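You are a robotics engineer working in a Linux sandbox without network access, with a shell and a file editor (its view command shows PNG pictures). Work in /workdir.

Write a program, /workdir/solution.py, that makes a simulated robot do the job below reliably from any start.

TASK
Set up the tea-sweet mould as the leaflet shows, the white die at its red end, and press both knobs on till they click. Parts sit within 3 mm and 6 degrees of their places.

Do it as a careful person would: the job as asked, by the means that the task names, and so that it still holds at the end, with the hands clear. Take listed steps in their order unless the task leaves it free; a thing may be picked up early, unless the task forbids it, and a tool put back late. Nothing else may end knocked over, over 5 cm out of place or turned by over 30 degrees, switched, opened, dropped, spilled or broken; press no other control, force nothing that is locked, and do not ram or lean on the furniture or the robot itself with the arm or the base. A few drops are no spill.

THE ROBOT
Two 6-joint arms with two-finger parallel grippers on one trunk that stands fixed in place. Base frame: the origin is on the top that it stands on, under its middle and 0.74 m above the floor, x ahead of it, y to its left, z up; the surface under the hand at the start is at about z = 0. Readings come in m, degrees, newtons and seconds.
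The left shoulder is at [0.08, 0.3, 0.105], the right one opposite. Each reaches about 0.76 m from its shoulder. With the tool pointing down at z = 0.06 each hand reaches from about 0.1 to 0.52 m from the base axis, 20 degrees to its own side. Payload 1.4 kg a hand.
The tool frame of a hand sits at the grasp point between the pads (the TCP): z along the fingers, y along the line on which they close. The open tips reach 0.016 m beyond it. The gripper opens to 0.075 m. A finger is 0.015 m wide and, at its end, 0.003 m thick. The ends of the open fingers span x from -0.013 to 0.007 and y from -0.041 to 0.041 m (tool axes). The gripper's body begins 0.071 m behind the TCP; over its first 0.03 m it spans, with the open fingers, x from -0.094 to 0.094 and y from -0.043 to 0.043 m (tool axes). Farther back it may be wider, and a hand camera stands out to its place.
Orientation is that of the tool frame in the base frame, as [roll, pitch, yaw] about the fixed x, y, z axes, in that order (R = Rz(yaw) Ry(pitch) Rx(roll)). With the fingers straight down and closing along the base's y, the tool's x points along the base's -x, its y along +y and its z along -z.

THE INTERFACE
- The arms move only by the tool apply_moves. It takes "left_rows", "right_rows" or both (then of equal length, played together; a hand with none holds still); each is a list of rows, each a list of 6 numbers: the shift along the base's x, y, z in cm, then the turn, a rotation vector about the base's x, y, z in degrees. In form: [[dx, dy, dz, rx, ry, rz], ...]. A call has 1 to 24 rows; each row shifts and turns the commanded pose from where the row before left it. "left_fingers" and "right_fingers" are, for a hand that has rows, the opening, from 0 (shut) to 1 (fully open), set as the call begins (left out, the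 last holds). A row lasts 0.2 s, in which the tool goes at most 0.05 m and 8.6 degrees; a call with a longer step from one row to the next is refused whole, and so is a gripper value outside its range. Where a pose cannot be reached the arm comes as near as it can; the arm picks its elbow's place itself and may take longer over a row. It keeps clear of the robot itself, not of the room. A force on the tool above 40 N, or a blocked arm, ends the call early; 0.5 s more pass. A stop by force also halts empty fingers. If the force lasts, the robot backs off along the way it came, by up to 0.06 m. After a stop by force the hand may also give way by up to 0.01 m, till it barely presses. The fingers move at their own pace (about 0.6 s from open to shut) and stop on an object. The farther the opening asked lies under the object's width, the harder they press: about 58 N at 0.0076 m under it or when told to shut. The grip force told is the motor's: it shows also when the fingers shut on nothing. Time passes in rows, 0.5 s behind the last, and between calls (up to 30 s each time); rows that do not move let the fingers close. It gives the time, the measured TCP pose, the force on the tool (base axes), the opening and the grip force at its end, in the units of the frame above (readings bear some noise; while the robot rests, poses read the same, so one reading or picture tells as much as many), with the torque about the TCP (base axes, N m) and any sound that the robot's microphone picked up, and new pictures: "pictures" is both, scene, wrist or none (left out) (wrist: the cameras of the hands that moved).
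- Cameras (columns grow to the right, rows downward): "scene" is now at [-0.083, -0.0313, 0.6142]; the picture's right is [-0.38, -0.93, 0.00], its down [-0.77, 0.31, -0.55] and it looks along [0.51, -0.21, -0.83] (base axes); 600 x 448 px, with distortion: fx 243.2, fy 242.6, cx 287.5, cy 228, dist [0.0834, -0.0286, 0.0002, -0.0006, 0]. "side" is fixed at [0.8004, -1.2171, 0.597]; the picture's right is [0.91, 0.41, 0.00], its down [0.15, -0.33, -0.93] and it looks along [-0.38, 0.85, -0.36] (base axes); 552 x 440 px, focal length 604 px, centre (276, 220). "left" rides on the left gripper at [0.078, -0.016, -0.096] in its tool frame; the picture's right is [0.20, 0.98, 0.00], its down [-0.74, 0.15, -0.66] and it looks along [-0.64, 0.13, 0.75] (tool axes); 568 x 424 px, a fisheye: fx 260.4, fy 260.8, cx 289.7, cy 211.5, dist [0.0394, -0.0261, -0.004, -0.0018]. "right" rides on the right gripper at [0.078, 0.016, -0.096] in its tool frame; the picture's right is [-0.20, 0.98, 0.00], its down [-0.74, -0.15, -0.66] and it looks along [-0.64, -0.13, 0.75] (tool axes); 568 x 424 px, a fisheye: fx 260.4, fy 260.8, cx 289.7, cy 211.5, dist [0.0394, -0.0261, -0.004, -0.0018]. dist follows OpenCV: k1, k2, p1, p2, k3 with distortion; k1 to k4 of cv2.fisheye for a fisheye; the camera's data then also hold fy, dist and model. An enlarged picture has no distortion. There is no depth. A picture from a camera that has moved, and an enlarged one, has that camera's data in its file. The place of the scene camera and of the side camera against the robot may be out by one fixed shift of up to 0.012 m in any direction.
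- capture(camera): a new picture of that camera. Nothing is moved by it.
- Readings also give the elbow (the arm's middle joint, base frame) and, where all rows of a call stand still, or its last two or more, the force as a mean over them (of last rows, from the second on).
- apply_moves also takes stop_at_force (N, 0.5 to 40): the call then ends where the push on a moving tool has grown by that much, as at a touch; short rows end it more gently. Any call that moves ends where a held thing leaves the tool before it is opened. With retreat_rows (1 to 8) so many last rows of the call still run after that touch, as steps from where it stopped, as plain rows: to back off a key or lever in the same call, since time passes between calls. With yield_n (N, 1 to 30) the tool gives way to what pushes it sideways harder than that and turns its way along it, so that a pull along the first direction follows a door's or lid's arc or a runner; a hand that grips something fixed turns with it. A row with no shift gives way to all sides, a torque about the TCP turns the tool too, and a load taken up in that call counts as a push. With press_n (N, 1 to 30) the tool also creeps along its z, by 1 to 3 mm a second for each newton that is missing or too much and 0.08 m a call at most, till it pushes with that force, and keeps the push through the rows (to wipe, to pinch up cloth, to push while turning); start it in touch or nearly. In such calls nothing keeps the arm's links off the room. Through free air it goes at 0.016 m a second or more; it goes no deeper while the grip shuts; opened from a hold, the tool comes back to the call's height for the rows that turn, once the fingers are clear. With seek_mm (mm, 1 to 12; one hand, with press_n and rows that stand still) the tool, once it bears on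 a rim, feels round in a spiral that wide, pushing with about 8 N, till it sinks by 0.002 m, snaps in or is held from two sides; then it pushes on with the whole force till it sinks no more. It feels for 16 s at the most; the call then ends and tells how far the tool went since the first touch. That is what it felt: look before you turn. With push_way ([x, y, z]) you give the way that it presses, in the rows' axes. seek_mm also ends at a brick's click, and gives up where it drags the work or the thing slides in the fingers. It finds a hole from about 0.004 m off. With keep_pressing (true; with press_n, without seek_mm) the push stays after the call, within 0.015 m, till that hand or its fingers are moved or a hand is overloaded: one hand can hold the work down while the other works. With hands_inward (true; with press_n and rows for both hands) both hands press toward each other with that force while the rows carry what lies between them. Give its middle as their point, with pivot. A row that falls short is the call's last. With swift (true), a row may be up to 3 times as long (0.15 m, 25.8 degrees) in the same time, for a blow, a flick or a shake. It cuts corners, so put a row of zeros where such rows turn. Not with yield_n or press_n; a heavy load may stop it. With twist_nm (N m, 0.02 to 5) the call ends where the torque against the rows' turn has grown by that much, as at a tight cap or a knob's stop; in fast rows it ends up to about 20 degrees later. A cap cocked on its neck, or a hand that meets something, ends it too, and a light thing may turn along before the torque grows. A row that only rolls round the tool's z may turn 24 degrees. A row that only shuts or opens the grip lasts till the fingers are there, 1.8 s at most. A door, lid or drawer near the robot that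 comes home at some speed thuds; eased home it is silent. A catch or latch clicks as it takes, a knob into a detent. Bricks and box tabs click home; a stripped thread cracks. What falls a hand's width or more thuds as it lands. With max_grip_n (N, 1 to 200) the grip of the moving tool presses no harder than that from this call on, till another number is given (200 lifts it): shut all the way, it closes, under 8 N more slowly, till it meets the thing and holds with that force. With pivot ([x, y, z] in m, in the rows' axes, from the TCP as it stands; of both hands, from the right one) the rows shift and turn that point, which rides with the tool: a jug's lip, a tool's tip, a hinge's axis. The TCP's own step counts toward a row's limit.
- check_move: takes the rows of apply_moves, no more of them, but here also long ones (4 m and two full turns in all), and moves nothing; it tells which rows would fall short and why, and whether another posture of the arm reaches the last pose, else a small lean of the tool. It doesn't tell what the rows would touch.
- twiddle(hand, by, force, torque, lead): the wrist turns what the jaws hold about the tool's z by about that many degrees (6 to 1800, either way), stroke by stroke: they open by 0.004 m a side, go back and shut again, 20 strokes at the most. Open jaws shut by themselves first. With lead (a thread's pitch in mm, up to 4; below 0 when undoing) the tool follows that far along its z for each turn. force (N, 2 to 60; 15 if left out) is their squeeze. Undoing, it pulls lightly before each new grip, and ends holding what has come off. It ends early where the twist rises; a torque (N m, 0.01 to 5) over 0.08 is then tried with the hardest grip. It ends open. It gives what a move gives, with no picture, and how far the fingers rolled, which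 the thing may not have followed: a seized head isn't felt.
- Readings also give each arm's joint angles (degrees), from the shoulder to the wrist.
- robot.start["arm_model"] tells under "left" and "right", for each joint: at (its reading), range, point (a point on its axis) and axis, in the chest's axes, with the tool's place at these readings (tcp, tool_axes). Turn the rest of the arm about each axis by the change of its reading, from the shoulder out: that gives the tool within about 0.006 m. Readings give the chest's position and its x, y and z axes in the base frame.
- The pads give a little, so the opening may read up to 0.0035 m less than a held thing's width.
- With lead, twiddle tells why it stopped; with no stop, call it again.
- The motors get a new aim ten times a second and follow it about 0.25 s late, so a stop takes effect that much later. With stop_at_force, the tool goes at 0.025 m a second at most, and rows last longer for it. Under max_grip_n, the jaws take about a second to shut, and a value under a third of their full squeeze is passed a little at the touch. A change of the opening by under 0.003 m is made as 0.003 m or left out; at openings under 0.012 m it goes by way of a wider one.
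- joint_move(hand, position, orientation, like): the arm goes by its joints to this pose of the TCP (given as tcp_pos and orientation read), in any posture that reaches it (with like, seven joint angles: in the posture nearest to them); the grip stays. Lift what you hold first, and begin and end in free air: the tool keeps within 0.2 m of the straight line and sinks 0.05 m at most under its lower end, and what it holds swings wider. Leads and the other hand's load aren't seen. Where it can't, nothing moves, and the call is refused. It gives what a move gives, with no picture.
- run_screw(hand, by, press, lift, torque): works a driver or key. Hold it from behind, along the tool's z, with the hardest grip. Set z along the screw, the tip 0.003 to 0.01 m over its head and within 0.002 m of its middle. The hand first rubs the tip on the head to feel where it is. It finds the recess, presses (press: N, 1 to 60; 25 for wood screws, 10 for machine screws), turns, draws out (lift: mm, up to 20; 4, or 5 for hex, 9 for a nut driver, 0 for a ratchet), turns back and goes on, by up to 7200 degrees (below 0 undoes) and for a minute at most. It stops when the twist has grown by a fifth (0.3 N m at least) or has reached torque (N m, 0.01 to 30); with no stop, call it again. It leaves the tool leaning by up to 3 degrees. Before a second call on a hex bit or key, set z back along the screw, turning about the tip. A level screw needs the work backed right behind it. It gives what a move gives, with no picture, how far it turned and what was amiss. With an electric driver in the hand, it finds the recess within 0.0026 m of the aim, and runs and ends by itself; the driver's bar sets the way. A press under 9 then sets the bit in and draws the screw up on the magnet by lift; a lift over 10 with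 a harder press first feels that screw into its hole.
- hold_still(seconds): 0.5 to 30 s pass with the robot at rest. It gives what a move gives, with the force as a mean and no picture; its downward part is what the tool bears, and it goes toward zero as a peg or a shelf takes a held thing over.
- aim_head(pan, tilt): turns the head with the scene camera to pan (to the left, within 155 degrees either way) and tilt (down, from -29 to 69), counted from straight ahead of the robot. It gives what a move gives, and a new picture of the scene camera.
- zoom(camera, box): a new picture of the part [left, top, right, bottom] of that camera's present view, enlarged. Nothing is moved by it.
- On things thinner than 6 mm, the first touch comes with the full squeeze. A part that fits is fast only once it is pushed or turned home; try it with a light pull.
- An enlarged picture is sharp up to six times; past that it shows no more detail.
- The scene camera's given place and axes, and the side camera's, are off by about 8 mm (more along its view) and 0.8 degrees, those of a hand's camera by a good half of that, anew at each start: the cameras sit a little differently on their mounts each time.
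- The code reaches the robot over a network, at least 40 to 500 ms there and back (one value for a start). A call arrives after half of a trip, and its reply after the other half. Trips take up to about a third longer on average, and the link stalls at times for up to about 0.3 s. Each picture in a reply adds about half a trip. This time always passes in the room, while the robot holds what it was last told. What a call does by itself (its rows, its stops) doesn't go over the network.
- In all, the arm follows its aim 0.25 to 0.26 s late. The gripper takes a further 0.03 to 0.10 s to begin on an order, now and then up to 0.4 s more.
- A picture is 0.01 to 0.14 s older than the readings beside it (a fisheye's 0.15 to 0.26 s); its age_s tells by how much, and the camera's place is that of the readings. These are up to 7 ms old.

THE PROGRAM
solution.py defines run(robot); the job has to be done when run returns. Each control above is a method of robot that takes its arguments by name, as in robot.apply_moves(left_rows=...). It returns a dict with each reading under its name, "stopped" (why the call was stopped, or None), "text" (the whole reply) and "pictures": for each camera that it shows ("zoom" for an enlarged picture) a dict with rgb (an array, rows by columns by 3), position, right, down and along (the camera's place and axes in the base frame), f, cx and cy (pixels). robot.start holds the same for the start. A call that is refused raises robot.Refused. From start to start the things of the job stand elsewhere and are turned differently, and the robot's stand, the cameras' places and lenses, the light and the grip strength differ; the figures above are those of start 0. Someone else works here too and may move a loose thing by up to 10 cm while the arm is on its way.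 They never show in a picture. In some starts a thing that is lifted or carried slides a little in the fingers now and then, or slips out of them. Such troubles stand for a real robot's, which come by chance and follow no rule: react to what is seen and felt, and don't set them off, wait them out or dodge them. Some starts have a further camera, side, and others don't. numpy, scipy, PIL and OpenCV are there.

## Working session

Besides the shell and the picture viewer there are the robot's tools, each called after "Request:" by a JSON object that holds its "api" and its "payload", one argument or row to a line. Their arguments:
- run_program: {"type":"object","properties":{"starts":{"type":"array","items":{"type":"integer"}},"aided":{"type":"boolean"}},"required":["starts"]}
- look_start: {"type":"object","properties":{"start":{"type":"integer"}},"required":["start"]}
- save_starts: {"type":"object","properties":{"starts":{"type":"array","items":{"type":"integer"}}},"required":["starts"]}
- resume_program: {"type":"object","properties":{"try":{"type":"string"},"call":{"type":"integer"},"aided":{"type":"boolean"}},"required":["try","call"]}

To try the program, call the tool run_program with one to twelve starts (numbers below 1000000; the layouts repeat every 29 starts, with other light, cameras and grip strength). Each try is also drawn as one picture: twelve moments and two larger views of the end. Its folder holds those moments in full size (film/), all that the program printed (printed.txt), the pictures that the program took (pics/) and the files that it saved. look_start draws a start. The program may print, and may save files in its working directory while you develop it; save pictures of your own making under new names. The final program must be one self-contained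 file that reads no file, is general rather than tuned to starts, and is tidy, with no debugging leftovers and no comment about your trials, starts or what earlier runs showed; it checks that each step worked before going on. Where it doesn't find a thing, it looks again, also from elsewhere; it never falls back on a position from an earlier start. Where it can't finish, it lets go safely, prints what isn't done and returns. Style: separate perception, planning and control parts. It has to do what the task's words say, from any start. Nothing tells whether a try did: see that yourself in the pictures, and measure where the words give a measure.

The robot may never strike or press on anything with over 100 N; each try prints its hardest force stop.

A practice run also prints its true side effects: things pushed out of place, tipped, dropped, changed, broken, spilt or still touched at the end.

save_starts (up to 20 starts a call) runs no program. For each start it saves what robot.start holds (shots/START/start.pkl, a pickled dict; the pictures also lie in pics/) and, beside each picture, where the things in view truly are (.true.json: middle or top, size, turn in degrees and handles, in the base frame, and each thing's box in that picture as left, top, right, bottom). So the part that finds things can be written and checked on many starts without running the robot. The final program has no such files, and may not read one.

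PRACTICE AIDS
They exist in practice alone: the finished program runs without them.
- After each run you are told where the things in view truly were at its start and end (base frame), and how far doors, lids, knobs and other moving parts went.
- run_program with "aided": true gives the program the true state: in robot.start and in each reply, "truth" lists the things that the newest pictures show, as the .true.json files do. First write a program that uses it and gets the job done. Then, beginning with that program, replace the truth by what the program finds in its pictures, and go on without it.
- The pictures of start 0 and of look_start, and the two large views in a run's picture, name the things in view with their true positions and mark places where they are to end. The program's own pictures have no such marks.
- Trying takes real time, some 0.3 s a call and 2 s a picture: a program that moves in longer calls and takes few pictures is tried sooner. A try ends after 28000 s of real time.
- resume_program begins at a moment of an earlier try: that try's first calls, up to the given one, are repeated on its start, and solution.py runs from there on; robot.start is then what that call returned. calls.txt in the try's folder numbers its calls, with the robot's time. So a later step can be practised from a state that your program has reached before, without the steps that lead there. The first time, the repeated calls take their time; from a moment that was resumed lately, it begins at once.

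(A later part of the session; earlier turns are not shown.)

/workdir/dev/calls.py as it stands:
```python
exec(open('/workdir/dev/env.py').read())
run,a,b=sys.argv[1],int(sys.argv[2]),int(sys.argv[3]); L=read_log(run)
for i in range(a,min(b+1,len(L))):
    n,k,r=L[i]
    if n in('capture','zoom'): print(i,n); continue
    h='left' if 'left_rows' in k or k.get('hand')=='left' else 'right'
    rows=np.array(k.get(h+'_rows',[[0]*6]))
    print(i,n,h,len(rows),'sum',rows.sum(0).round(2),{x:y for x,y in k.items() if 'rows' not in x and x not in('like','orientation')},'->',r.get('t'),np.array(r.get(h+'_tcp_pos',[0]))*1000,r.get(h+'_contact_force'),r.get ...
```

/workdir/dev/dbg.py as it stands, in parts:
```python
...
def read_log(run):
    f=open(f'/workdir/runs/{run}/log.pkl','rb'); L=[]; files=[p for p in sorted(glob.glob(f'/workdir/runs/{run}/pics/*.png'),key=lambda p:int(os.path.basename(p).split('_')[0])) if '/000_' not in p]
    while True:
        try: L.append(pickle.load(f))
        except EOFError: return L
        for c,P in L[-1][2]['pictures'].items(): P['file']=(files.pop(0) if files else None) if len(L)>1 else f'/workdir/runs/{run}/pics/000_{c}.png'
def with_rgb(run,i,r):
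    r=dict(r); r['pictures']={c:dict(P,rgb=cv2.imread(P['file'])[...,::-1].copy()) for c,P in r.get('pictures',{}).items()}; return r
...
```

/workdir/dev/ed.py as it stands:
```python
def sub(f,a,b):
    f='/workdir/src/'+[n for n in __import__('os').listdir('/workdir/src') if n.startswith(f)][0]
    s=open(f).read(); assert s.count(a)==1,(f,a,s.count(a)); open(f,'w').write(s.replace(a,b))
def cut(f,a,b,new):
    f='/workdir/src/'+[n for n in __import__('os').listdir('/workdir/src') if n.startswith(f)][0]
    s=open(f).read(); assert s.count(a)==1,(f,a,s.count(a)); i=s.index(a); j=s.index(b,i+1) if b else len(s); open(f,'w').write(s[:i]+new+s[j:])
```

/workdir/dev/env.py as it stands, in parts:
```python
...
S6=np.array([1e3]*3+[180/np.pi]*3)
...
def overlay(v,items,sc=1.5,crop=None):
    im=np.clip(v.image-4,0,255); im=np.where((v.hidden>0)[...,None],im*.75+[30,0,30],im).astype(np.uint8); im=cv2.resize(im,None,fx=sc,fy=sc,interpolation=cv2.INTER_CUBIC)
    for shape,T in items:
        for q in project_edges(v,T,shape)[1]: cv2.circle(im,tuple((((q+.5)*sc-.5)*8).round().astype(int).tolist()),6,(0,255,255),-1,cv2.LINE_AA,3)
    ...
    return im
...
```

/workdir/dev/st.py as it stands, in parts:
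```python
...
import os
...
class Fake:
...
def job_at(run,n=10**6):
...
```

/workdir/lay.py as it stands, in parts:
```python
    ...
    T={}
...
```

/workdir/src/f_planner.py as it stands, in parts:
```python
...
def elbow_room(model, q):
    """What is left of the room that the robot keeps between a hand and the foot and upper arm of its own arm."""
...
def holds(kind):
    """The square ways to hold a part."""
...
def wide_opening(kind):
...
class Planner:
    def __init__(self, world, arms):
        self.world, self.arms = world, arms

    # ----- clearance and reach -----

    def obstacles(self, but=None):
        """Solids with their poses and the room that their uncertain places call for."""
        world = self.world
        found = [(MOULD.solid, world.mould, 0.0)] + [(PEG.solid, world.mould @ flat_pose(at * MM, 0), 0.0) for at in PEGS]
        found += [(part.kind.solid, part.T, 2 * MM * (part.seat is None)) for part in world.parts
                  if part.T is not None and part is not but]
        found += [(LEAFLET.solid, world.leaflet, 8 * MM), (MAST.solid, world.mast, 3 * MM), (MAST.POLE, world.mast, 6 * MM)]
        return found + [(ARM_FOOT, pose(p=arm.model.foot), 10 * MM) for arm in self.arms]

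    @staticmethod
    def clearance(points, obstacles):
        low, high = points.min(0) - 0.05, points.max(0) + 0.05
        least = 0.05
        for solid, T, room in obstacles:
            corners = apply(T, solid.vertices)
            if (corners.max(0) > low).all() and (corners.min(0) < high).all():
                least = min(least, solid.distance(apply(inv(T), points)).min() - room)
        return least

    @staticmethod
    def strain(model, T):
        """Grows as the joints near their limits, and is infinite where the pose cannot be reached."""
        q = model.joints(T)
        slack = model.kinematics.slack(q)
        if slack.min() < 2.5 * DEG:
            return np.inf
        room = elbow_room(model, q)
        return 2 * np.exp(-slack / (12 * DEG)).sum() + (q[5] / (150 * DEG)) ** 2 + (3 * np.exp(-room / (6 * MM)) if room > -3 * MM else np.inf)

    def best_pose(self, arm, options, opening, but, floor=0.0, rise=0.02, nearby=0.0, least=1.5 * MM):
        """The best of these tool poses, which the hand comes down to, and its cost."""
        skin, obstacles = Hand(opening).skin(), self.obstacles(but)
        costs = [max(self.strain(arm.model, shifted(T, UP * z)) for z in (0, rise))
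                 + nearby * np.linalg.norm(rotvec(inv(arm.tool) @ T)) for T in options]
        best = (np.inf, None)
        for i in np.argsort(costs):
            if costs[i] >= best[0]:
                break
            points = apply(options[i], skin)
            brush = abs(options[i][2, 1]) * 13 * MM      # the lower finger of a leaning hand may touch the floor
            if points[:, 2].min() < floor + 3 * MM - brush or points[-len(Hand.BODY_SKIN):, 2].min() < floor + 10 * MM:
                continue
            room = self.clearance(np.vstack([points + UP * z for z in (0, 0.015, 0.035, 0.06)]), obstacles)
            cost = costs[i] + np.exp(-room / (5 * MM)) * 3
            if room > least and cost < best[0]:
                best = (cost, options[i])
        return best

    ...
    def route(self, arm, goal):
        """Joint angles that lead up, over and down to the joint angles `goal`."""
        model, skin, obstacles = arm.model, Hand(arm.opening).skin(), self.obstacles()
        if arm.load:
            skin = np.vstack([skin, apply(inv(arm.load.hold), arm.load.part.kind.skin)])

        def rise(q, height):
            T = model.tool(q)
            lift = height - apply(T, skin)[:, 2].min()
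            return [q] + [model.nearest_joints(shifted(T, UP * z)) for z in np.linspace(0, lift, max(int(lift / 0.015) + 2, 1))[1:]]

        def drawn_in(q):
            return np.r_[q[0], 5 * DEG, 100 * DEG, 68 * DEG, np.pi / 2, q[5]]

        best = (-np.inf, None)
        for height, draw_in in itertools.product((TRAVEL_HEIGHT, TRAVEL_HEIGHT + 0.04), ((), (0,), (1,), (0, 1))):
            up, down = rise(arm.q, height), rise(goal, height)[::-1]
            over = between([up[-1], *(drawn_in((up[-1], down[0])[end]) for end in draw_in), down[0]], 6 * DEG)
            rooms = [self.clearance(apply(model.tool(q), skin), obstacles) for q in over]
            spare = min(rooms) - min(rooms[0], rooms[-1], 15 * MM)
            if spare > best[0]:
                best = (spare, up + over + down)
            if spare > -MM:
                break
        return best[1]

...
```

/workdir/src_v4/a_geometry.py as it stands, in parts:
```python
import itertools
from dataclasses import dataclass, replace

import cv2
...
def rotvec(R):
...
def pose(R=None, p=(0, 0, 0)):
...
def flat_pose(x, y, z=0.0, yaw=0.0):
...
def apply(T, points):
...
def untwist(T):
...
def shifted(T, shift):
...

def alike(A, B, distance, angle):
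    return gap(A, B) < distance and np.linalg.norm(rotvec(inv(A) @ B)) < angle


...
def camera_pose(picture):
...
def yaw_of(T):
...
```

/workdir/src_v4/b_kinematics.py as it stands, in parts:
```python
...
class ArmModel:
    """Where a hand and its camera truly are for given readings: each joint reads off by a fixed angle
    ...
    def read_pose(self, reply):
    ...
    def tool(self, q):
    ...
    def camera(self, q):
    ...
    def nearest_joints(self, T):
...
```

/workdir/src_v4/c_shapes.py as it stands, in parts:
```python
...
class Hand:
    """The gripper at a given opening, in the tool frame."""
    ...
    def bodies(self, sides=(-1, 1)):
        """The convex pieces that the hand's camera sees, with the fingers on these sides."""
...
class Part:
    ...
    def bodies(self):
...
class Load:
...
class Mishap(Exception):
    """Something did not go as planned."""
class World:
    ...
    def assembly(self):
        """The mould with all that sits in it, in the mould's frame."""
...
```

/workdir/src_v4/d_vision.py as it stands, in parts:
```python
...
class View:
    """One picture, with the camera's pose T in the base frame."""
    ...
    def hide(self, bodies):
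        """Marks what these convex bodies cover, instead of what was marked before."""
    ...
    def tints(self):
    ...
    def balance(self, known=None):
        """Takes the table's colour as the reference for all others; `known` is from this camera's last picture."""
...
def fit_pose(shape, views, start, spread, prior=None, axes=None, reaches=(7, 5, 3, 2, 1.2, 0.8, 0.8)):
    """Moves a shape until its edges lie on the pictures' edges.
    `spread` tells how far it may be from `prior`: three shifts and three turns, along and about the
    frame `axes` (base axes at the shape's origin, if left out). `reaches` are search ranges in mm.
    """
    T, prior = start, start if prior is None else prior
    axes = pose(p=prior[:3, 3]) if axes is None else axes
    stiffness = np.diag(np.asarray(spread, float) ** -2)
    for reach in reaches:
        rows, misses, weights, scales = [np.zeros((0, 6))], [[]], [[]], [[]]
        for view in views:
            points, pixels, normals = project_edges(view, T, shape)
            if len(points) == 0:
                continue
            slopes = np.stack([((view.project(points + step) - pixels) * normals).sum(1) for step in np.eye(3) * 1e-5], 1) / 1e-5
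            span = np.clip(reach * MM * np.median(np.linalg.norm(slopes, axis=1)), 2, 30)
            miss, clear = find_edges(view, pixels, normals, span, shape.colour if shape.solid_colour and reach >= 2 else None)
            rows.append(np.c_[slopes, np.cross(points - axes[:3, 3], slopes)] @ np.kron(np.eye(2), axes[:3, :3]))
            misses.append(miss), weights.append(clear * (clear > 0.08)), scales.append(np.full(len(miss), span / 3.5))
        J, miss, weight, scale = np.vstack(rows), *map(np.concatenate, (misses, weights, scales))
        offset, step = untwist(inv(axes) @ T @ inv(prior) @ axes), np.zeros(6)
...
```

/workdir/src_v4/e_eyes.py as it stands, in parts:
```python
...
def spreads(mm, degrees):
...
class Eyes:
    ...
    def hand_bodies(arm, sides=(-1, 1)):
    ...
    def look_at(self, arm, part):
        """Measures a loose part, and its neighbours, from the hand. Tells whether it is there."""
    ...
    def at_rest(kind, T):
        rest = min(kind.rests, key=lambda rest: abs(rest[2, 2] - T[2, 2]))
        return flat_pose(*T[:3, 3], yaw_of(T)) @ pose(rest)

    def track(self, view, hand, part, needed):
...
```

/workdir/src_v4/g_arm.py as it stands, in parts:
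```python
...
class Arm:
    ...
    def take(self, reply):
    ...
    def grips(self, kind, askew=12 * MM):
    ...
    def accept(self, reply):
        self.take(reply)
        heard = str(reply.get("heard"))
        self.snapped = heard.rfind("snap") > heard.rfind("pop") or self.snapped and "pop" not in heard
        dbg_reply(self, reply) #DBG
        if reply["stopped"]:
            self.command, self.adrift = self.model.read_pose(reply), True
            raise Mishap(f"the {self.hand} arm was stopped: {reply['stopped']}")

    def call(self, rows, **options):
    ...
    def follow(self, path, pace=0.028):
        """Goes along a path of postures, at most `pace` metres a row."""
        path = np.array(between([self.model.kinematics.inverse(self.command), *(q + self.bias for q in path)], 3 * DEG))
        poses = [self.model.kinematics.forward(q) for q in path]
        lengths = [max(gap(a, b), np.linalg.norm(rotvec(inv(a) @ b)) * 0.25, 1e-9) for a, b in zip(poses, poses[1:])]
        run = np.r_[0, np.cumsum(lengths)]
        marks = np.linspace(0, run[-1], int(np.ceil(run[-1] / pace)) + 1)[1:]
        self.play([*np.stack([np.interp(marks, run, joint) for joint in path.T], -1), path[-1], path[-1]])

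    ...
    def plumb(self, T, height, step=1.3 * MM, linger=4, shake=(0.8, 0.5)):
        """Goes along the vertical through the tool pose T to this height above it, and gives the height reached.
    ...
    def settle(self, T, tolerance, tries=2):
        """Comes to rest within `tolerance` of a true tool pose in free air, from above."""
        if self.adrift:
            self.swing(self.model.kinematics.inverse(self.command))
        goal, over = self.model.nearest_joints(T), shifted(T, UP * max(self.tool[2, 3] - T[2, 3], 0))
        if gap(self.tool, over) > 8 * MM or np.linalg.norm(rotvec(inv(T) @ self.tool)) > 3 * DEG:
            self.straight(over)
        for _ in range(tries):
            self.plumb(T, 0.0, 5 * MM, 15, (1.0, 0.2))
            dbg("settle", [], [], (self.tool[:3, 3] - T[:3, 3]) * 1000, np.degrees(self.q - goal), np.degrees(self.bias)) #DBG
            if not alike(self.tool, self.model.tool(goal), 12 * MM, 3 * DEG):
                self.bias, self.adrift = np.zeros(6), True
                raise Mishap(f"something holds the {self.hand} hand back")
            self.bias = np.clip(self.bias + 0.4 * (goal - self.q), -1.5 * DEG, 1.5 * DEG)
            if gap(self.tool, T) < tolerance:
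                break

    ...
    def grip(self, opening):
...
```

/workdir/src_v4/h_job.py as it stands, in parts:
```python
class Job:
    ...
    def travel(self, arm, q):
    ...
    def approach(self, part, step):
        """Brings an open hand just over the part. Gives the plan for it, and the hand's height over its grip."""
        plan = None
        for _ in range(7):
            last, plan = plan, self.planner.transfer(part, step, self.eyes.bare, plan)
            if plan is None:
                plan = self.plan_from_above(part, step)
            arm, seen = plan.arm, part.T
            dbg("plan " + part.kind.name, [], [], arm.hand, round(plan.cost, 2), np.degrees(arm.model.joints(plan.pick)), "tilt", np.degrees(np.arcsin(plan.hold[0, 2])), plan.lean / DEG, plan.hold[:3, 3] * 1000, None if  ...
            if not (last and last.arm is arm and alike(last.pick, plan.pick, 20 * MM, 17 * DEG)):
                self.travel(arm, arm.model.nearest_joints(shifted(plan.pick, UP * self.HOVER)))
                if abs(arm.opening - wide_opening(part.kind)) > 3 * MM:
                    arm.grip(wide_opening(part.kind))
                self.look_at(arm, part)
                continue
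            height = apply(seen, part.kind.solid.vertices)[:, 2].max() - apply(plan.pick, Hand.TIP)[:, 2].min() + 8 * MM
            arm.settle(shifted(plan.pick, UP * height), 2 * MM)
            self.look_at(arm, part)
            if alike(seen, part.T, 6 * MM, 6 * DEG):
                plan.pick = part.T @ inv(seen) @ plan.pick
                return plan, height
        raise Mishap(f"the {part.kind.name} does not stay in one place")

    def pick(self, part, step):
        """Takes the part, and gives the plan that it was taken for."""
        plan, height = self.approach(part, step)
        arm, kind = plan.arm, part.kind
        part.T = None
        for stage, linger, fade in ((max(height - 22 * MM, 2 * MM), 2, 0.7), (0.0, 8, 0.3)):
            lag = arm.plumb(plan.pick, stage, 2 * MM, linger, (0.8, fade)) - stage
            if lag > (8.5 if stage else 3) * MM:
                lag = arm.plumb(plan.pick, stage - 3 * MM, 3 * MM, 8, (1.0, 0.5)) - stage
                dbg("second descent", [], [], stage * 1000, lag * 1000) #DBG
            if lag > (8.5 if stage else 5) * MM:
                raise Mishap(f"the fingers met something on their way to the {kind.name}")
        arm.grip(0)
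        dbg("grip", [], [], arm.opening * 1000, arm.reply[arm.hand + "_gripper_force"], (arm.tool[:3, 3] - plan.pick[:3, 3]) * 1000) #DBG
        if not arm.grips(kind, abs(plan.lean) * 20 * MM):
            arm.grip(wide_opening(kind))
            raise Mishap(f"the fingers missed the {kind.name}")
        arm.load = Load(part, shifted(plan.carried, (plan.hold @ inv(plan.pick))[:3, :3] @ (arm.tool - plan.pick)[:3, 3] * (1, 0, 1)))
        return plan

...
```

```bash
cd /workdir/dev; python - <<'E'
from ed import *
sub('a_','import itertools\n','import itertools\nfrom contextlib import contextmanager\n')
sub('f_','''        self.world, self.arms = world, arms

''','''        self.world, self.arms = world, arms
        self.failures = []

    @contextmanager
    def trying(self, T):
        """Notes the tool pose if something goes wrong with it, so that other ways are preferred from then on."""
        try:
            yield
        except Mishap:
            self.failures.append(T)
            raise

''')
sub('f_','''                 + nearby * np.linalg.norm(rotvec(inv(arm.tool) @ T)) for T in options]
''','''                 + nearby * angle_between(arm.tool, T)
                 + sum(2 * np.exp(-(angle_between(failed, T) / (20 * DEG)) ** 2) for failed in self.failures if gap(failed, T) < 0.03)
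                 for T in options]
''')
sub('a_','''def alike(A, B, distance, angle):
    return gap(A, B) < distance and np.linalg.norm(rotvec(inv(A) @ B)) < angle
''','''def angle_between(A, B):
    return np.linalg.norm(rotvec(inv(A) @ B))


def alike(A, B, distance, angle):
    return gap(A, B) < distance and angle_between(A, B) < angle
''')
sub('g_','np.linalg.norm(rotvec(inv(a) @ b)) * 0.25','angle_between(a, b) * 0.25')
sub('g_','if gap(self.tool, over) > 8 * MM or np.linalg.norm(rotvec(inv(T) @ self.tool)) > 3 * DEG:','if not alike(self.tool, over, 8 * MM, 3 * DEG):')
sub('f_','rooms = [self.clearance(apply(model.tool(q), skin), obstacles) for q in over]','rooms = [min(self.clearance(apply(model.tool(q), skin), obstacles), elbow_room(model, q) + 10 * MM) for q in over]')
sub('g_','''        if reply["stopped"]:
            self.command, self.adrift = self.model.read_pose(reply), True
            raise Mishap(f"the {self.hand} arm was stopped: {reply['stopped']}")
''','''        trouble = reply["stopped"] or "out of reach" in reply["text"] and "the pose is out of reach"
        if trouble:
            self.command, self.adrift = self.model.read_pose(reply), True
            raise Mishap(f"the {self.hand} arm was stopped: {trouble}")
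''')
sub('e_','''        return flat_pose(*T[:3, 3], yaw_of(T)) @ pose(rest)
''','''        return flat_pose(*T[:3, 3], 0.0 if kind.round and rest[2, 2] > 0.5 else yaw_of(T)) @ pose(rest)
''')
sub('e_','''        for view in views:
            view.hide(self.hand_bodies(arm, [np.sign(camera_side)] if abs(camera_side) > kind.width / 2 else []))
''','''        bodies = self.hand_bodies(arm, [np.sign(camera_side)] if abs(camera_side) > kind.width / 2 else [])
        for other, T in self.world.assembly().pieces if kind is not BOARD else ():
            body = apply(self.world.mould @ T, other.solid.vertices)
            if other.round and np.linalg.norm(body.mean(0) - views[0].eye) < gap(arm.held, views[0].T) - 10 * MM:
                bodies.append(body)
        for view in views:
            view.hide(bodies)
''')
cut('h_','''            if not (last and last.arm is arm and alike''','''        raise Mishap(f"the {part.kind.name} does not stay in one''','''            if not (last and last.arm is arm and alike(last.pick, plan.pick, 20 * MM, 17 * DEG)):
                with self.planner.trying(plan.pick):
                    self.travel(arm, arm.model.nearest_joints(shifted(plan.pick, UP * self.HOVER)))
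                if abs(arm.opening - wide_opening(part.kind)) > 3 * MM:
                    arm.grip(wide_opening(part.kind))
                self.look_at(arm, part)
                continue
            height = apply(seen, part.kind.solid.vertices)[:, 2].max() - apply(plan.pick, Hand.TIP)[:, 2].min() + 8 * MM
            with self.planner.trying(plan.pick):
                arm.settle(shifted(plan.pick, UP * height), 2 * MM)
            self.look_at(arm, part)
            if alike(seen, part.T, 6 * MM, 6 * DEG):
                plan.pick = part.T @ inv(seen) @ plan.pick
                return plan, height
''')
cut('h_','''    def pick(self, part, step):''','''        arm.load = Load(''','''    @staticmethod
    def grasp(plan, kind, height):
        """Lowers the open hand from this height to its grip, and shuts it."""
        arm = plan.arm
        for stage, linger, fade in ((max(height - 22 * MM, 2 * MM), 2, 0.7), (0.0, 8, 0.3)):
            lag = arm.plumb(plan.pick, stage, 2 * MM, linger, (0.8, fade)) - stage
            if lag > (8.5 if stage else 3) * MM:
                lag = arm.plumb(plan.pick, stage - 3 * MM, 3 * MM, 8, (1.0, 0.5)) - stage
                dbg("second descent", [], [], stage * 1000, lag * 1000) #DBG
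            if lag > (8.5 if stage else 5) * MM:
                raise Mishap(f"the fingers met something on their way to the {kind.name}")
        arm.grip(0)
        dbg("grip", [], [], arm.opening * 1000, arm.reply[arm.hand + "_gripper_force"], (arm.tool[:3, 3] - plan.pick[:3, 3]) * 1000) #DBG
        if not arm.grips(kind, abs(plan.lean) * 20 * MM):
            arm.grip(wide_opening(kind))
            raise Mishap(f"the fingers missed the {kind.name}")

    def pick(self, part, step):
        """Takes the part, and gives the plan that it was taken for."""
        plan, height = self.approach(part, step)
        arm, part.T = plan.arm, None
        with self.planner.trying(plan.pick):
            self.grasp(plan, part.kind, height)
''')
E
cd ..; grep -n "inspect black" -A3 runs/016_start146/dbg.txt | cut -c1-260; grep -n "knob" runs/016_start148/dbg.txt | cut -c1-260; sed -n '/\[363 /,+12p' runs/016_start148/dbg.txt | cut -c1-260
```

```text
156:[253 568s] inspect black die: (124, 176) [ 0.63  0.27 -2.55 -0.25  1.85  0.17] (325, 358) [ 0.92 -1.67  0.46 -0.06 -0.13  0.28]
157-[255 576s] settle: [-0.48  2.07 -6.44] [-0.07  0.22  0.75 -0.27 -0.08  0.08] [ 0.2  -0.2   0.17 -0.11  0.11  0.18]
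158-[256 581s] settle: [-0.59  2.74 -3.8 ] [-0.1   0.35 -0.21  0.88 -0.15 -0.04] [ 0.22 -0.29 -0.13  0.    0.14  0.15]
159-[258 581s] slid?: (130, 175) (136, 177) 0.64 0.68 [ 1.4  -0.32 -0.75 -0.12 -1.29  0.13]
160:[258 581s] inspect black die: (130, 175) [ 1.5  -0.58 -2.2  -0.35  2.59  0.34] (314, 342) [-0.62  0.78 -1.   -0.05 -0.02 -0.1 ]
161-[258 581s] aim: 7.01 [-5.73 -1.15 13.09  0.3   3.58  0.02]
162-[260 588s] settle: [-0.75  0.7  -2.35] [ 0.01  0.23 -0.09  0.3  -0.08  0.03] [ 0.26 -0.43 -0.04 -0.35  0.2   0.16]
163-[261 593s] settle: [-0.25  0.58 -1.16] [-0.02  0.1  -0.04  0.19 -0.09 -0.06] [ 0.25 -0.52 -0.01 -0.47  0.23  0.15]
--
165:[263 593s] inspect black die: (118, 167) [-1.27  0.24  0.99  0.01  0.79 -0.02] (297, 332) [ 0.06  0.7   0.15  0.07 -0.09 -0.02]
166-[263 593s] aim: 0.59 [ 0.63 -0.48 13.97 -0.12  1.14 -0.06]
167-[264 599s] lowered: 2.0 [ 3.71 -0.09 10.91  0.03 -1.24 -0.34] [3.1, -5.4, 3.1]
168-[265 603s] followed: 10.68 [-0.1, 0.6, 1.0]
--
179:[281 654s] inspect black die: (113, 166) [ 0.03  0.15  0.4  -0.03  0.35  0.  ] (306, 339) [ 0.14 -0.81  0.01  0.   -0.01  0.05]
180-[281 654s] aim: 1.27 [ 0.09  1.3  13.   -0.15  0.58  0.07]
181-[282 659s] lowered: 2.0 [ 4.2   0.67 10.74  0.05 -1.3   0.15] [0.2, 0.3, 1.1]
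182-[283 664s] followed: 10.3 [-0.2, 2.4, 1.7]
--
213:[337 798s] inspect black die: (140, 167) [-0.14 -0.07 -0.71 -0.19 -0.17  0.04] (376, 484) [-1.71  2.51 -0.17 -0.01 -0.26 -0.3 ]
214-[338 804s] settle: [-0.01 -1.28 -0.35] [-0.13  0.22 -0.11  0.21  0.21 -0.19] [ 0.07  0.1  -0.07 -0.1  -0.01  0.02]
215:[340 804s] inspect black die: (136, 165) [-0.02 -0.   -0.02 -0.04 -0.13  0.02] (369, 454) [-1.23 -0.31  0.21  0.1   0.06  0.2 ]
216-[340 804s] aim: 2.67 [-2.48 -0.59 14.9   0.27  0.3  -0.17]
217-[341 809s] settle: [ 0.01 -0.73 -0.61] [-0.22  0.14  0.01  0.   -0.08 -0.03] [ 0.12  0.01 -0.02 -0.18 -0.09  0.1 ]
218:[343 809s] inspect black die: (130, 149) [ 0.39 -0.03 -0.49  0.1   0.03 -0.03] (367, 450) [ 0.8   0.29 -0.05 -0.17 -0.08 -0.1 ]
219-[343 809s] aim: 0.6 [-0.59  0.21 15.05 -0.08 -0.08 -0.07]
220-[344 815s] lowered: 2.0 [-0.35 -0.19  2.9  -0.15  0.21 -0.2 ] [-0.7, 0.3, 0.2]
221-[345 818s] lowered: -3.0 [ 0.36 -0.3  -0.37 -0.26 -0.08 -0.1 ] [0.1, 0.4, 1.4]
16:[28 41s] finds knob: [(0.94, 601.0, -416.0, 20.0, 1), (0.89, 367.0, -486.0, 13.0, 1), (0.34, 185.0, 11.0, 20.0, 1)]
200:[317 643s] plan knob: right 1.75 [-30.02  24.68  98.09  52.08  91.3   -3.1 ] tilt 10.0 0.0 [-1.74  0.    9.47] None
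201:[321 649s] look knob: 0.78 [ 367.84 -486.23   12.2 ] [-0.6   0.41 -0.35] 1.0
202:[321 649s] plan knob: right 1.21 [-30.09  24.55  98.35  51.97  91.72  -0.77] tilt 10.0 0.0 [-1.74  0.    9.47] None
205:[326 660s] look knob: 0.83 [ 368.79 -486.83   11.94] [ 0.95 -0.6  -0.27] 1.0
208:[333 678s] inspect knob: (135, 142) [-0.52 -0.48  0.84  0.19 -0.05 -0.02] (631, 683) [-1.06  0.86  0.51  0.1  -0.06  0.32]
211:[337 687s] inspect knob: (137, 143) [ 0.07  0.02 -0.03 -0.01 -0.07  0.01] (580, 616) [ 0.54  0.36  0.02  0.09 -0.02 -0.09]
218:[344 706s] plan knob: right 3.08 [-12.58  54.28  49.87  50.38  86.77 -12.02] tilt 30.0 0.0 [-5.    0.    9.86] None
219:[348 713s] look knob: 0.92 [ 608.22 -417.13   19.75] [-2.07  4.82 -0.11] 1.0
220:[348 713s] plan knob: right 2.4 [-12.07  53.14  52.01  49.33  87.26 -11.17] tilt 30.0 0.0 [-5.    0.    9.86] None
222:[352 719s] look knob: 0.93 [ 604.09 -415.09   18.89] [-4.13  2.04 -0.86] 1.0
223:[352 719s] plan knob: right 2.36 [-12.14  51.77  54.72  48.13  86.2  -12.99] tilt 30.0 0.0 [-5.    0.    9.86] None
226:[356 728s] look knob: 0.93 [ 604.01 -415.29   18.83] [-0.08 -0.2  -0.06] 1.0
230:[363 744s] inspect knob: (132, 142) [ 0.16 -0.55  0.93  0.1   0.15  0.01] (82, 233) [ 2.24  0.34 -4.23  1.01 -1.8   0.76]
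238:[380 771s] plan knob: right 2.05 [-12.11  15.22 112.16  37.41  90.61  -5.41] tilt 20.0 0.0 [-3.42  0.    9.93] None
239:[383 778s] track knob: 0.69 [(0.73, 3)]
240:[384 778s] look knob: 0.81 [ 403.51 -377.88   12.16] [-2.03  1.37  0.76] 1.0
241:[384 778s] plan knob: right 1.53 [-11.8   14.72 112.63  37.49  91.71  -2.41] tilt 20.0 0.0 [-3.42  0.    9.93] None
243:[389 786s] look knob: 0.85 [ 404.37 -379.49   11.93] [ 0.86 -1.6  -0.23] 1.0
244:[389 786s] plan knob: right 1.62 [-11.66  15.08 112.19  37.83  94.12   4.2 ] tilt 20.0 0.0 [-3.42  0.    9.93] None
247:[394 797s] look knob: 0.86 [ 404.66 -379.     11.86] [ 0.29  0.49 -0.07] 1.0
249:[400 809s] inspect knob: (139, 146) [-0.75 -0.57  0.64  0.02  0.2  -0.01] (237, 275) [-0.82  0.31  0.07 -0.59  0.17 -0.02]
251:[403 814s] inspect knob: (137, 145) [-0.05 -0.04  0.16  0.08 -0.13 -0.04] (203, 221) [ 1.11 -0.52 -0.21 -0.02 -0.03 -0.23]
[363 744s] mould moved?: (82, 233) (73, 235) [ 2.78 -9.86  2.25  0.72  1.32  5.26]
[363 744s] inspect knob: (132, 142) [ 0.16 -0.55  0.93  0.1   0.15  0.01] (82, 233) [ 2.24  0.34 -4.23  1.01 -1.8   0.76]
[363 744s] MISHAP: Mishap('the mould is not where it was')
[367 757s] settle: [1.14 0.19 2.  ] [ 0.11 -0.2  -0.15 -0.    0.12  0.1 ] [-0.07 -0.13  0.02 -0.07 -0.07 -0.08]
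[368 762s] set down: [ 405.55 -379.25   11.41] [1.4, -0.5, 1.7]
[374 771s] mould again: 673 698 [ 0.74 -0.84 -0.42 -0.13 -0.07 -0.19]
[374 771s] leaflet: [0.77]
[374 771s] mast: 51 60 0.68 [7.53 0.37 0.04]
[380 771s] survey:
[380 771s] plan knob: right 2.05 [-12.11  15.22 112.16  37.41  90.61  -5.41] tilt 20.0 0.0 [-3.42  0.    9.93] None
[383 778s] track knob: 0.69 [(0.73, 3)]
[384 778s] look knob: 0.81 [ 403.51 -377.88   12.16] [-2.03  1.37  0.76] 1.0
[384 778s] plan knob: right 1.53 [-11.8   14.72 112.63  37.49  91.71  -2.41] tilt 20.0 0.0 [-3.42  0.    9.93] None
```

View /workdir/runs/016_start148/dbg/363_inspect_knob.jpg

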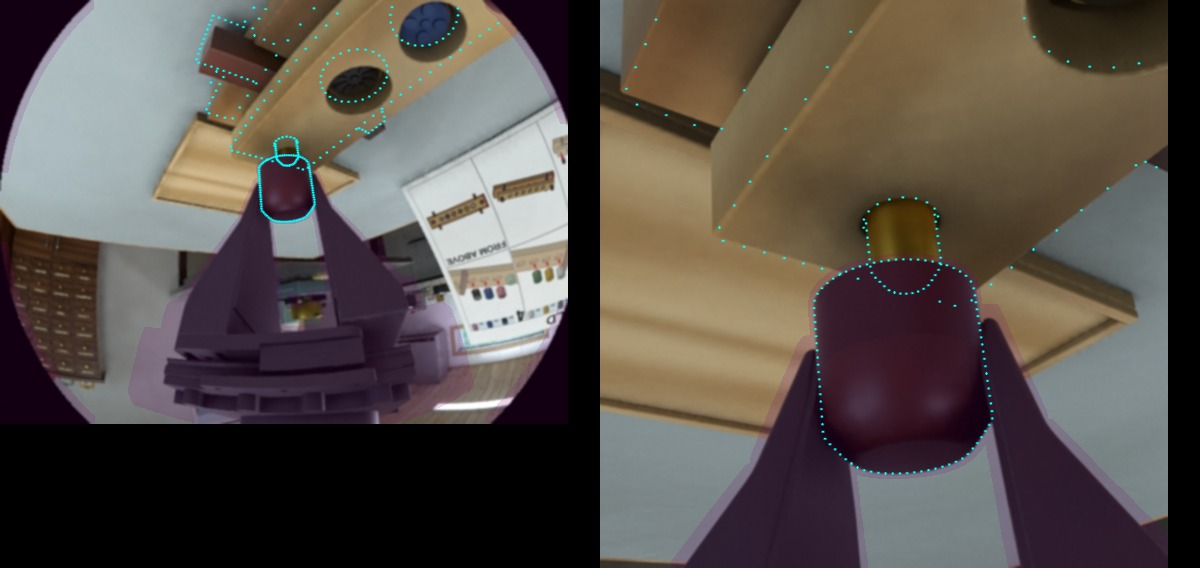

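```bash
cd /workdir; cat > dev/z5.py <<'E'
exec(open('/workdir/dev/st.py').read())
run='016_start148'
j,left,L=job_at(run,363); a=j.arms[0]
last=[r for _,_,r in L[:362] if 'right_tcp_pos' in r][-1]; a.take(last)
P=[with_rgb(run,i,L[i][2])['pictures'] for i in (362,363)]
v=View(P[0]['right'],a.model.camera(a.q)); z=View(P[1]['zoom'],v.T); z.table=v.balance(j.eyes.tints['right'])
views=[v,z]; asm=j.world.assembly(); g=j.world.mould
knob=apply(a.tool@inv(holds(KNOB)[3][1]),KNOB.solid.vertices)
for x in views: x.hide(j.eyes.hand_bodies(a)+[knob])
ims=[overlay(v,[(asm,g)],1.0)]
axes=pose(p=a.tool[:3,3])
for name,kw in dict(a=dict(views=views,spread=spreads(6,1.5),reaches=FAR_REACHES[2:]),b=dict(views=views,spread=spreads(6,1.5),reaches=FAR_REACHES),c=dict(views=views[:1],spread=spreads(6,1.5),reaches=FAR_REACHES[1:]),d=dict(views=views,spread=spreads((6,6,3),(.4,.4,1)),reaches=FAR_REACHES[1:])).items():
    f=fit_pose(asm,start=g,axes=axes,**kw); print(name,f.matched,f.shown,round(f.quality,2),untwist(inv(axes)@f.T@inv(g)@axes)*S6)
    if name=='d': ims.append(overlay(v,[(asm,f.T)],1.0))
cv2.imwrite('v/m.png',np.hstack(ims)[...,::-1])
print(g[:2,3]*1000,yaw_of(g)/DEG)
E
python dev/z5.py; grep -n "calibrated\|mould again" runs/016_start148/dbg.txt | cut -c1-250; grep "inspect" runs/016_start148/dbg.txt | cut -c1-200 | tail -22
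```

```text
a 89 234 0.29 [-0.23  0.86  0.31 -0.16 -1.83  0.75]
b 84 236 0.29 [ 1.17  0.75 -1.38 -0.28 -3.02  1.03]
c 59 170 0.27 [ 5.24  1.68  0.05 -1.81 -1.82  2.04]
d 99 236 0.34 [ 0.9   0.85  0.5  -0.02 -0.41  0.14]
[ 368.16 -183.84] -43.852846600880305
9:[17 36s] calibrated: 6 6 [-0.15  0.03 -0.09 -4.25 -0.64  5.44] [ 1.58 -0.92  3.82  0.   -0.21  0.14] [ 368.16 -184.62] -43.98
11:[22 41s] mould again: 577 585 [ 0.01  0.07 -0.03  0.02 -0.02 -0.  ]
30:[45 90s] calibrated: 6 6 [ 0.36 -0.68  0.14 -3.62  0.58  0.51] [-2.07  1.19  1.38 -0.43 -0.28 -0.08] [ 368.17 -184.63] -43.97
234:[374 771s] mould again: 673 698 [ 0.74 -0.84 -0.42 -0.13 -0.07 -0.19]
[114 234s] inspect stick: (139, 156) [-0.11 -0.08  0.33 -0.28 -0.01  0.17] (366, 397) [-0.15  0.62 -0.11 -0.03 -0.06 -0.1 ]
[140 287s] inspect white die: (172, 182) [-0.22 -0.37 -0.73 -0.04  0.19  0.03] (378, 436) [ 2.02 -0.91 -1.35  0.06  0.59 -0.31]
[143 292s] inspect white die: (174, 182) [ 0.03 -0.01 -0.05 -0.02  0.    0.02] (331, 383) [-0.92  0.62  0.06  0.01 -0.    0.18]
[165 335s] inspect yellow die: (181, 187) [ 0.42 -0.35 -0.84 -0.02  0.21  0.  ] (540, 616) [ 0.22  0.05  0.17 -0.25 -0.28 -0.17]
[168 340s] inspect yellow die: (169, 174) [-0.04 -0.03  0.04 -0.05  0.    0.01] (471, 531) [-1.37  0.37  0.16 -0.1   0.12  0.16]
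[189 380s] inspect green die: (173, 185) [ 0.34 -0.31 -1.56  0.03  0.29 -0.04] (420, 482) [ 0.42 -0.81  0.73 -0.63 -0.1  -0.24]
[192 385s] inspect green die: (155, 185) [-0.05  0.04  0.08 -0.15  0.07  0.05] (349, 407) [-0.11  0.84 -0.17  0.16 -0.13  0.07]
[214 429s] inspect pink die: (171, 184) [ 0.34 -0.4  -0.6  -0.14  0.1   0.04] (503, 548) [ 0.78 -0.26  0.51 -0.34  0.01 -0.03]
[218 439s] inspect pink die: (161, 173) [-0.06  0.    0.03 -0.06  0.06  0.01] (401, 448) [-0.6   0.51 -0.14  0.08 -0.04  0.06]
[241 487s] inspect blue die: (160, 185) [ 1.02 -0.37 -2.52 -0.14  0.09  0.07] (420, 443) [ 0.98 -0.3   0.48  0.01  0.1  -0.05]
[245 497s] inspect blue die: (141, 185) [ 0.22  0.06 -0.26 -0.04 -0.01  0.  ] (315, 343) [-0.36  0.92 -0.57  0.06 -0.09 -0.01]
[248 502s] inspect blue die: (133, 179) [ 0.17  0.05 -0.19 -0.    0.07 -0.03] (324, 348) [-0.19  0.24  0.24  0.07 -0.06  0.01]
[275 558s] inspect black die: (139, 158) [ 0.19 -0.32 -1.89  0.02  0.14 -0.02] (326, 421) [ 0.74 -0.82  0.19 -0.32 -0.13 -0.18]
[279 568s] inspect black die: (126, 155) [ 0.35  0.05 -0.37 -0.07  0.08  0.01] (311, 399) [-0.39  0.86 -0.18 -0.01 -0.02 -0.01]
[301 609s] inspect board: (318, 372) [ 0.01 -0.38  0.28 -0.59 -0.03 -0.09] (476, 565) [ 0.59 -1.55  0.77 -0.03  0.11  0.04]
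[306 621s] inspect board: (327, 372) [ 0.17 -0.04 -0.22 -0.47  0.03  0.07] (34, 34) [-0.    0.17  0.02  0.01  0.   -0.01]
[309 625s] inspect board: (329, 372) [ 0.02 -0.03 -0.02 -0.17  0.01  0.04] (33, 33) [ 0.01  0.42  0.05  0.03 -0.01  0.06]
[333 678s] inspect knob: (135, 142) [-0.52 -0.48  0.84  0.19 -0.05 -0.02] (631, 683) [-1.06  0.86  0.51  0.1  -0.06  0.32]
[337 687s] inspect knob: (137, 143) [ 0.07  0.02 -0.03 -0.01 -0.07  0.01] (580, 616) [ 0.54  0.36  0.02  0.09 -0.02 -0.09]
[363 744s] inspect knob: (132, 142) [ 0.16 -0.55  0.93  0.1   0.15  0.01] (82, 233) [ 2.24  0.34 -4.23  1.01 -1.8   0.76]
[400 809s] inspect knob: (139, 146) [-0.75 -0.57  0.64  0.02  0.2  -0.01] (237, 275) [-0.82  0.31  0.07 -0.59  0.17 -0.02]
[403 814s] inspect knob: (137, 145) [-0.05 -0.04  0.16  0.08 -0.13 -0.04] (203, 221) [ 1.11 -0.52 -0.21 -0.02 -0.03 -0.23]
```

View /workdir/v/m.png

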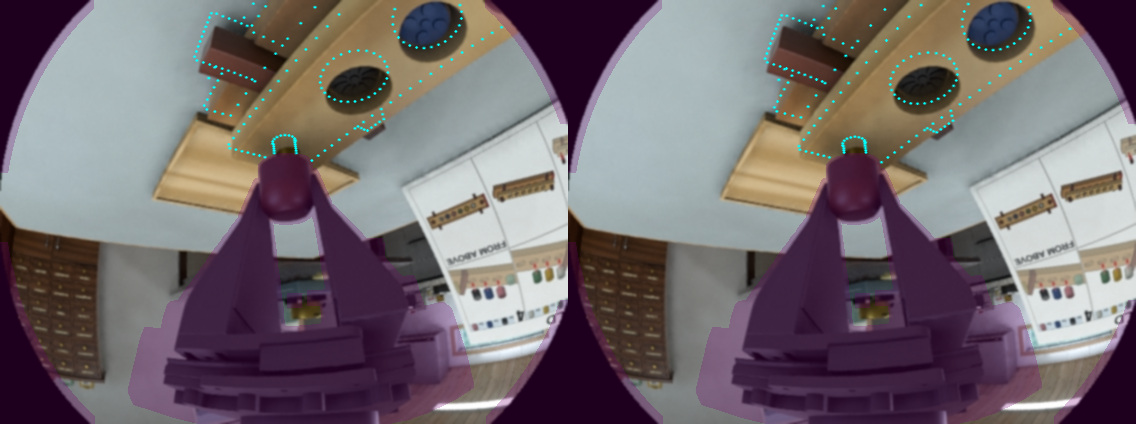

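```bash
cd /workdir; python dev/calls.py 016_start148 357 365; cat > dev/z6.py <<'E'
exec(open('/workdir/dev/env.py').read())
L=read_log('016_start148')
for i in (361,362,363):
    r=L[i][2]; print(i,{k:v for k,v in r.items() if k not in('truth','text','pictures')},[{a:b for a,b in P.items() if a in('position','along','age_s')} for P in r['pictures'].values()])
print(np.array(L[361][1]['right_rows']).round(2))
# how often does the camera pose of a picture differ from the last move's reading?
import os
for run in sorted(os.listdir('runs')):
    if not run.startswith('016'): continue
    L=read_log(run); m={h:ArmModel(L[0][2],h) for h in('left','right')}; last=L[0][2]; D=[]
    for i,(n,k,r) in enumerate(L):
        if 'right_tcp_pos' in r: last=r
        if n in('capture','zoom') and k['camera']!='scene':
            P=list(r['pictures'].values())[0]; h=k['camera']; T=m[h].read_pose(last)@m[h].given_mount
            D.append((np.linalg.norm(T[:3,3]-P['position'])*1000,i,n))
    print(run,[(round(d,1),i,n[0]) for d,i,n in sorted(D)[::-1][:6]],round(np.median([d[0] for d in D]),2))
E
python dev/z6.py
```

```text
357 apply_moves right 16 sum [-0.03  0.01 -2.21 -0.39 -0.06 -4.42] {} -> 732.6 [ 593.3 -413.2   30.1] [0.4, -0.2, -0.3] 0.0476 None None None
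358 apply_moves right 15 sum [-0.    0.   -0.65 -0.   -0.    0.  ] {} -> 736.3 [ 592.2 -413.1   24.5] [5.0, -1.7, 0.2] 0.0476 None None None
359 apply_moves right 13 sum [-0.   0.  -0.3 -0.  -0.   0. ] {} -> 739.4 [ 591.9 -413.1   19.9] [0.4, -0.4, -0.7] 0.0476 None None None
360 apply_moves right 4 sum [0. 0. 0. 0. 0. 0.] {'right_fingers': 0.0} -> 741.0 [ 591.9 -412.9   19.8] [1.4, -0.3, 0.8] 0.0248 None None None
361 apply_moves right 12 sum [-11.97  11.62   9.03  -0.09   0.37   9.18] {} -> 744.0 [ 469.2 -298.5   96.9] [-3.5, 0.4, -3.9] 0.0248 None None None
362 capture
363 zoom
364 apply_moves right 2 sum [-0.28 -0.06 -1.22  0.06  1.07  0.26] {} -> 745.7 [ 471.3 -298.2   98.1] [2.4, -0.6, 2.0] 0.0248 None None None
365 apply_moves right 16 sum [ 0.24  0.02  4.12  0.05 -0.39 -0.1 ] {} -> 749.5 [ 470.1 -297.7  135.4] [-6.5, 0.3, -4.7] 0.0248 None None None
361 {'stopped': None, 't': 744.0, 'left_tcp_pos': [0.1472, 0.5372, 0.1544], 'left_orientation': [179.9, -4.1, -109.9], 'left_contact_force': [-0.4, -0.5, -0.2], 'left_mean force': [0.12, 0.13, -0.02], 'left_torque': [0.01, 0.02, 0.04], 'left_gripper_width': 0.075, 'left_gripper_force': 0.1, 'left_joint angles': [-69.8, 9.3, 0.0, 88.7, 86.1, 90.1, 0.3], 'left_elbow': [0.0819, 0.359, 0.3657], 'right_tcp_pos': [0.4692, -0.2985, 0.0969], 'right_orientation': [-177.3, 24.2, -172.6], 'right_contact_force': [-3.5, 0.4, -3.9], 'right_mean force': [2.14, -1.09, -1.22], 'right_torque': [0.06, -0.01, -0.01], 'right_gripper_width': 0.0248, 'right_gripper_force': 53.0, 'right_joint angles': [0.9, 17.4, 0.0, 91.6, 46.7, 90.1, -5.9], 'right_elbow': [0.1591, -0.2981, 0.357], "right joints allow a turn about the tool's z of": [130.0, -110.0], 'chest position': [0.0, -0.0001, 0.1049], 'chest axes': [[1.0, 0.0, 0.0], [0.0, 1.0, 0.0], [0.0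, 0.0, 1.0]], 'head pan, tilt': [-15.1, 57.9]} []
362 {'stopped': None, 'taken': ''} [{'position': array([ 0.36, -0.29,  0.15]), 'along': array([ 0.91, -0.05, -0.41]), 'age_s': 0.18}]
363 {'stopped': None, '3.18 times; it has an f, cx and cy of its own': ''} [{'position': array([ 0.36, -0.29,  0.15]), 'along': array([ 0.91, -0.05, -0.41]), 'age_s': 0.17}]
[[ 0.04  0.07  2.71 -0.06 -0.36 -0.04]
 [ 0.02 -0.01  2.73 -0.   -0.01  0.  ]
 [-0.18  0.03  2.71 -0.   -0.02  0.  ]
 [-1.05  1.1   1.81  0.01  0.07  0.69]
 [-1.28  2.32  0.62  0.01  0.14  1.69]
 [-1.65  2.14  0.33  0.    0.13  1.61]
 [-1.93  1.92  0.05 -0.01  0.13  1.53]
 [-2.12  1.69 -0.2  -0.01  0.12  1.45]
 [-2.26  1.47 -0.42 -0.02  0.11  1.37]
 [-1.57  0.86 -1.29 -0.01  0.06  0.88]
 [ 0.    0.    0.    0.    0.    0.  ]
 [ 0.    0.    0.    0.    0.    0.  ]]
016_start146 [(1.3, 112, 'z'), (1.3, 111, 'c'), (1.3, 37, 'c'), (1.2, 109, 'z'), (1.2, 108, 'c'), (1.2, 144, 'z')] 0.6
016_start147 [(2.1, 132, 'z'), (2.1, 131, 'c'), (1.9, 125, 'z'), (1.9, 124, 'c'), (1.8, 174, 'z'), (1.8, 173, 'c')] 0.9
016_start148 [(2.4, 43, 'c'), (2.1, 37, 'c'), (2.1, 31, 'c'), (2.0, 363, 'z'), (1.8, 362, 'c'), (1.0, 274, 'c')] 0.55
016_start152 [(2.1, 33, 'c'), (1.4, 123, 'z'), (1.4, 122, 'c'), (1.3, 113, 'z'), (1.3, 112, 'c'), (1.2, 148, 'z')] 0.59
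016_start153 [(2.5, 189, 'z'), (2.4, 188, 'c'), (2.3, 204, 'z'), (2.3, 203, 'c'), (2.2, 197, 'z'), (2.2, 196, 'c')] 0.62
016_start156 [(1.7, 128, 'z'), (1.7, 127, 'c'), (1.7, 198, 'z'), (1.7, 197, 'c'), (1.6, 131, 'z'), (1.6, 130, 'c')] 0.74
016_start158 [(1.8, 178, 'c'), (1.4, 179, 'z'), (1.3, 117, 'z'), (1.2, 172, 'z'), (1.2, 171, 'c'), (1.2, 116, 'c')] 0.54
016_start163 [(1.6, 34, 'c'), (1.6, 200, 'z'), (1.6, 199, 'c'), (1.5, 38, 'c'), (1.4, 36, 'c'), (1.1, 10, 'c')] 0.56
016_start164 [(1.7, 134, 'z'), (1.7, 133, 'c'), (1.7, 287, 'c'), (1.6, 288, 'z'), (1.6, 193, 'z'), (1.6, 192, 'c')] 0.63
016_start167 [(1.2, 221, 'c'), (1.2, 217, 'c'), (1.2, 222, 'z'), (1.2, 229, 'z'), (1.2, 278, 'z'), (1.2, 277, 'c')] 0.84
016_start169 [(1.7, 218, 'z'), (1.7, 217, 'c'), (1.7, 114, 'z'), (1.7, 113, 'c'), (1.7, 110, 'z'), (1.7, 109, 'c')] 0.5
016_start171 [(2.0, 35, 'c'), (1.9, 41, 'c'), (1.5, 43, 'c'), (1.3, 215, 'c'), (1.3, 216, 'z'), (1.3, 109, 'z')] 0.63
```

```bash
cd /workdir; cat > dev/z6.py <<'E'
exec(open('/workdir/dev/env.py').read())
import os
np.set_printoptions(precision=4)
L=read_log('016_start148'); print(L[362][2]['pictures']['right']); np.set_printoptions(precision=2)
for run in sorted(os.listdir('runs')):
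    if not run.startswith('016'): continue
    L=read_log(run); m={h:ArmModel(L[0][2],h) for h in('left','right')}; last=L[0][2]; D=[]
    for i,(n,k,r) in enumerate(L):
        if 'right_tcp_pos' in r: last=r
        if n in('capture','zoom') and k['camera']!='scene':
            P=list(r['pictures'].values())[0]; h=k['camera']; T=m[h].read_pose(last)@m[h].given_mount
            D.append((angle_between(T,camera_pose(P))/DEG,i,n,untwist(inv(T)@camera_pose(P))*S6))
    print(run,[(round(d,1),i,n[0]) for d,i,n,_ in sorted(D,key=lambda d:-d[0])[:6]],round(np.median([d[0] for d in D]),2))
    if '148' in run: print([d for d in D if d[1] in(362,363)])
E
python dev/z6.py
```

```text
{'position': array([ 0.3584, -0.292 ,  0.153 ]), 'right': array([0.0769, 0.9962, 0.0413]), 'down': array([ 0.4096, -0.0694,  0.9096]), 'along': array([ 0.909 , -0.0531, -0.4133]), 'f': 260.4, 'cx': 289.7, 'cy': 211.5, 'fy': 260.8, 'dist': array([ 0.0394, -0.0261, -0.004 , -0.0018]), 'model': 'fisheye', 'age_s': 0.18, 'file': '/workdir/runs/016_start148/pics/409_right.png'}
016_start146 [(0.1, 214, 'c'), (0.1, 109, 'z'), (0.1, 215, 'z'), (0.1, 108, 'c'), (0.1, 280, 'c'), (0.1, 281, 'z')] 0.06
016_start147 [(0.2, 74, 'c'), (0.2, 75, 'z'), (0.2, 132, 'z'), (0.2, 297, 'c'), (0.2, 298, 'z'), (0.2, 11, 'c')] 0.14
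016_start148 [(0.3, 363, 'z'), (0.3, 362, 'c'), (0.1, 84, 'z'), (0.1, 83, 'c'), (0.1, 182, 'c'), (0.1, 183, 'z')] 0.06
[(0.30633395287457343, 362, 'capture', array([ 0.66,  1.43,  0.87, -0.29, -0.07,  0.06])), (0.3407211330082342, 363, 'zoom', array([ 0.77,  1.56,  0.92, -0.32, -0.06,  0.1 ]))]
016_start152 [(0.2, 219, 'z'), (0.1, 218, 'c'), (0.1, 96, 'c'), (0.1, 279, 'z'), (0.1, 97, 'z'), (0.1, 278, 'c')] 0.08
016_start153 [(0.3, 415, 'z'), (0.3, 414, 'c'), (0.2, 192, 'c'), (0.2, 193, 'z'), (0.2, 383, 'z'), (0.2, 382, 'c')] 0.12
016_start156 [(0.1, 243, 'z'), (0.1, 208, 'c'), (0.1, 42, 'c'), (0.1, 209, 'z'), (0.1, 242, 'c'), (0.1, 47, 'c')] 0.08
016_start158 [(0.2, 76, 'c'), (0.2, 77, 'z'), (0.2, 141, 'c'), (0.2, 142, 'z'), (0.2, 46, 'z'), (0.2, 45, 'c')] 0.1
016_start163 [(0.2, 150, 'z'), (0.2, 149, 'c'), (0.2, 243, 'c'), (0.2, 244, 'z'), (0.2, 264, 'z'), (0.2, 263, 'c')] 0.1
016_start164 [(0.2, 266, 'z'), (0.2, 265, 'c'), (0.1, 316, 'z'), (0.1, 315, 'c'), (0.1, 436, 'c'), (0.1, 351, 'z')] 0.08
016_start167 [(0.2, 155, 'c'), (0.2, 156, 'z'), (0.2, 148, 'c'), (0.1, 149, 'z'), (0.1, 118, 'z'), (0.1, 117, 'c')] 0.08
016_start169 [(0.2, 290, 'c'), (0.2, 291, 'z'), (0.2, 285, 'c'), (0.2, 286, 'z'), (0.1, 217, 'c'), (0.1, 218, 'z')] 0.09
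016_start171 [(0.2, 277, 'c'), (0.2, 278, 'z'), (0.2, 120, 'z'), (0.2, 119, 'c'), (0.2, 167, 'c'), (0.2, 168, 'z')] 0.08
```

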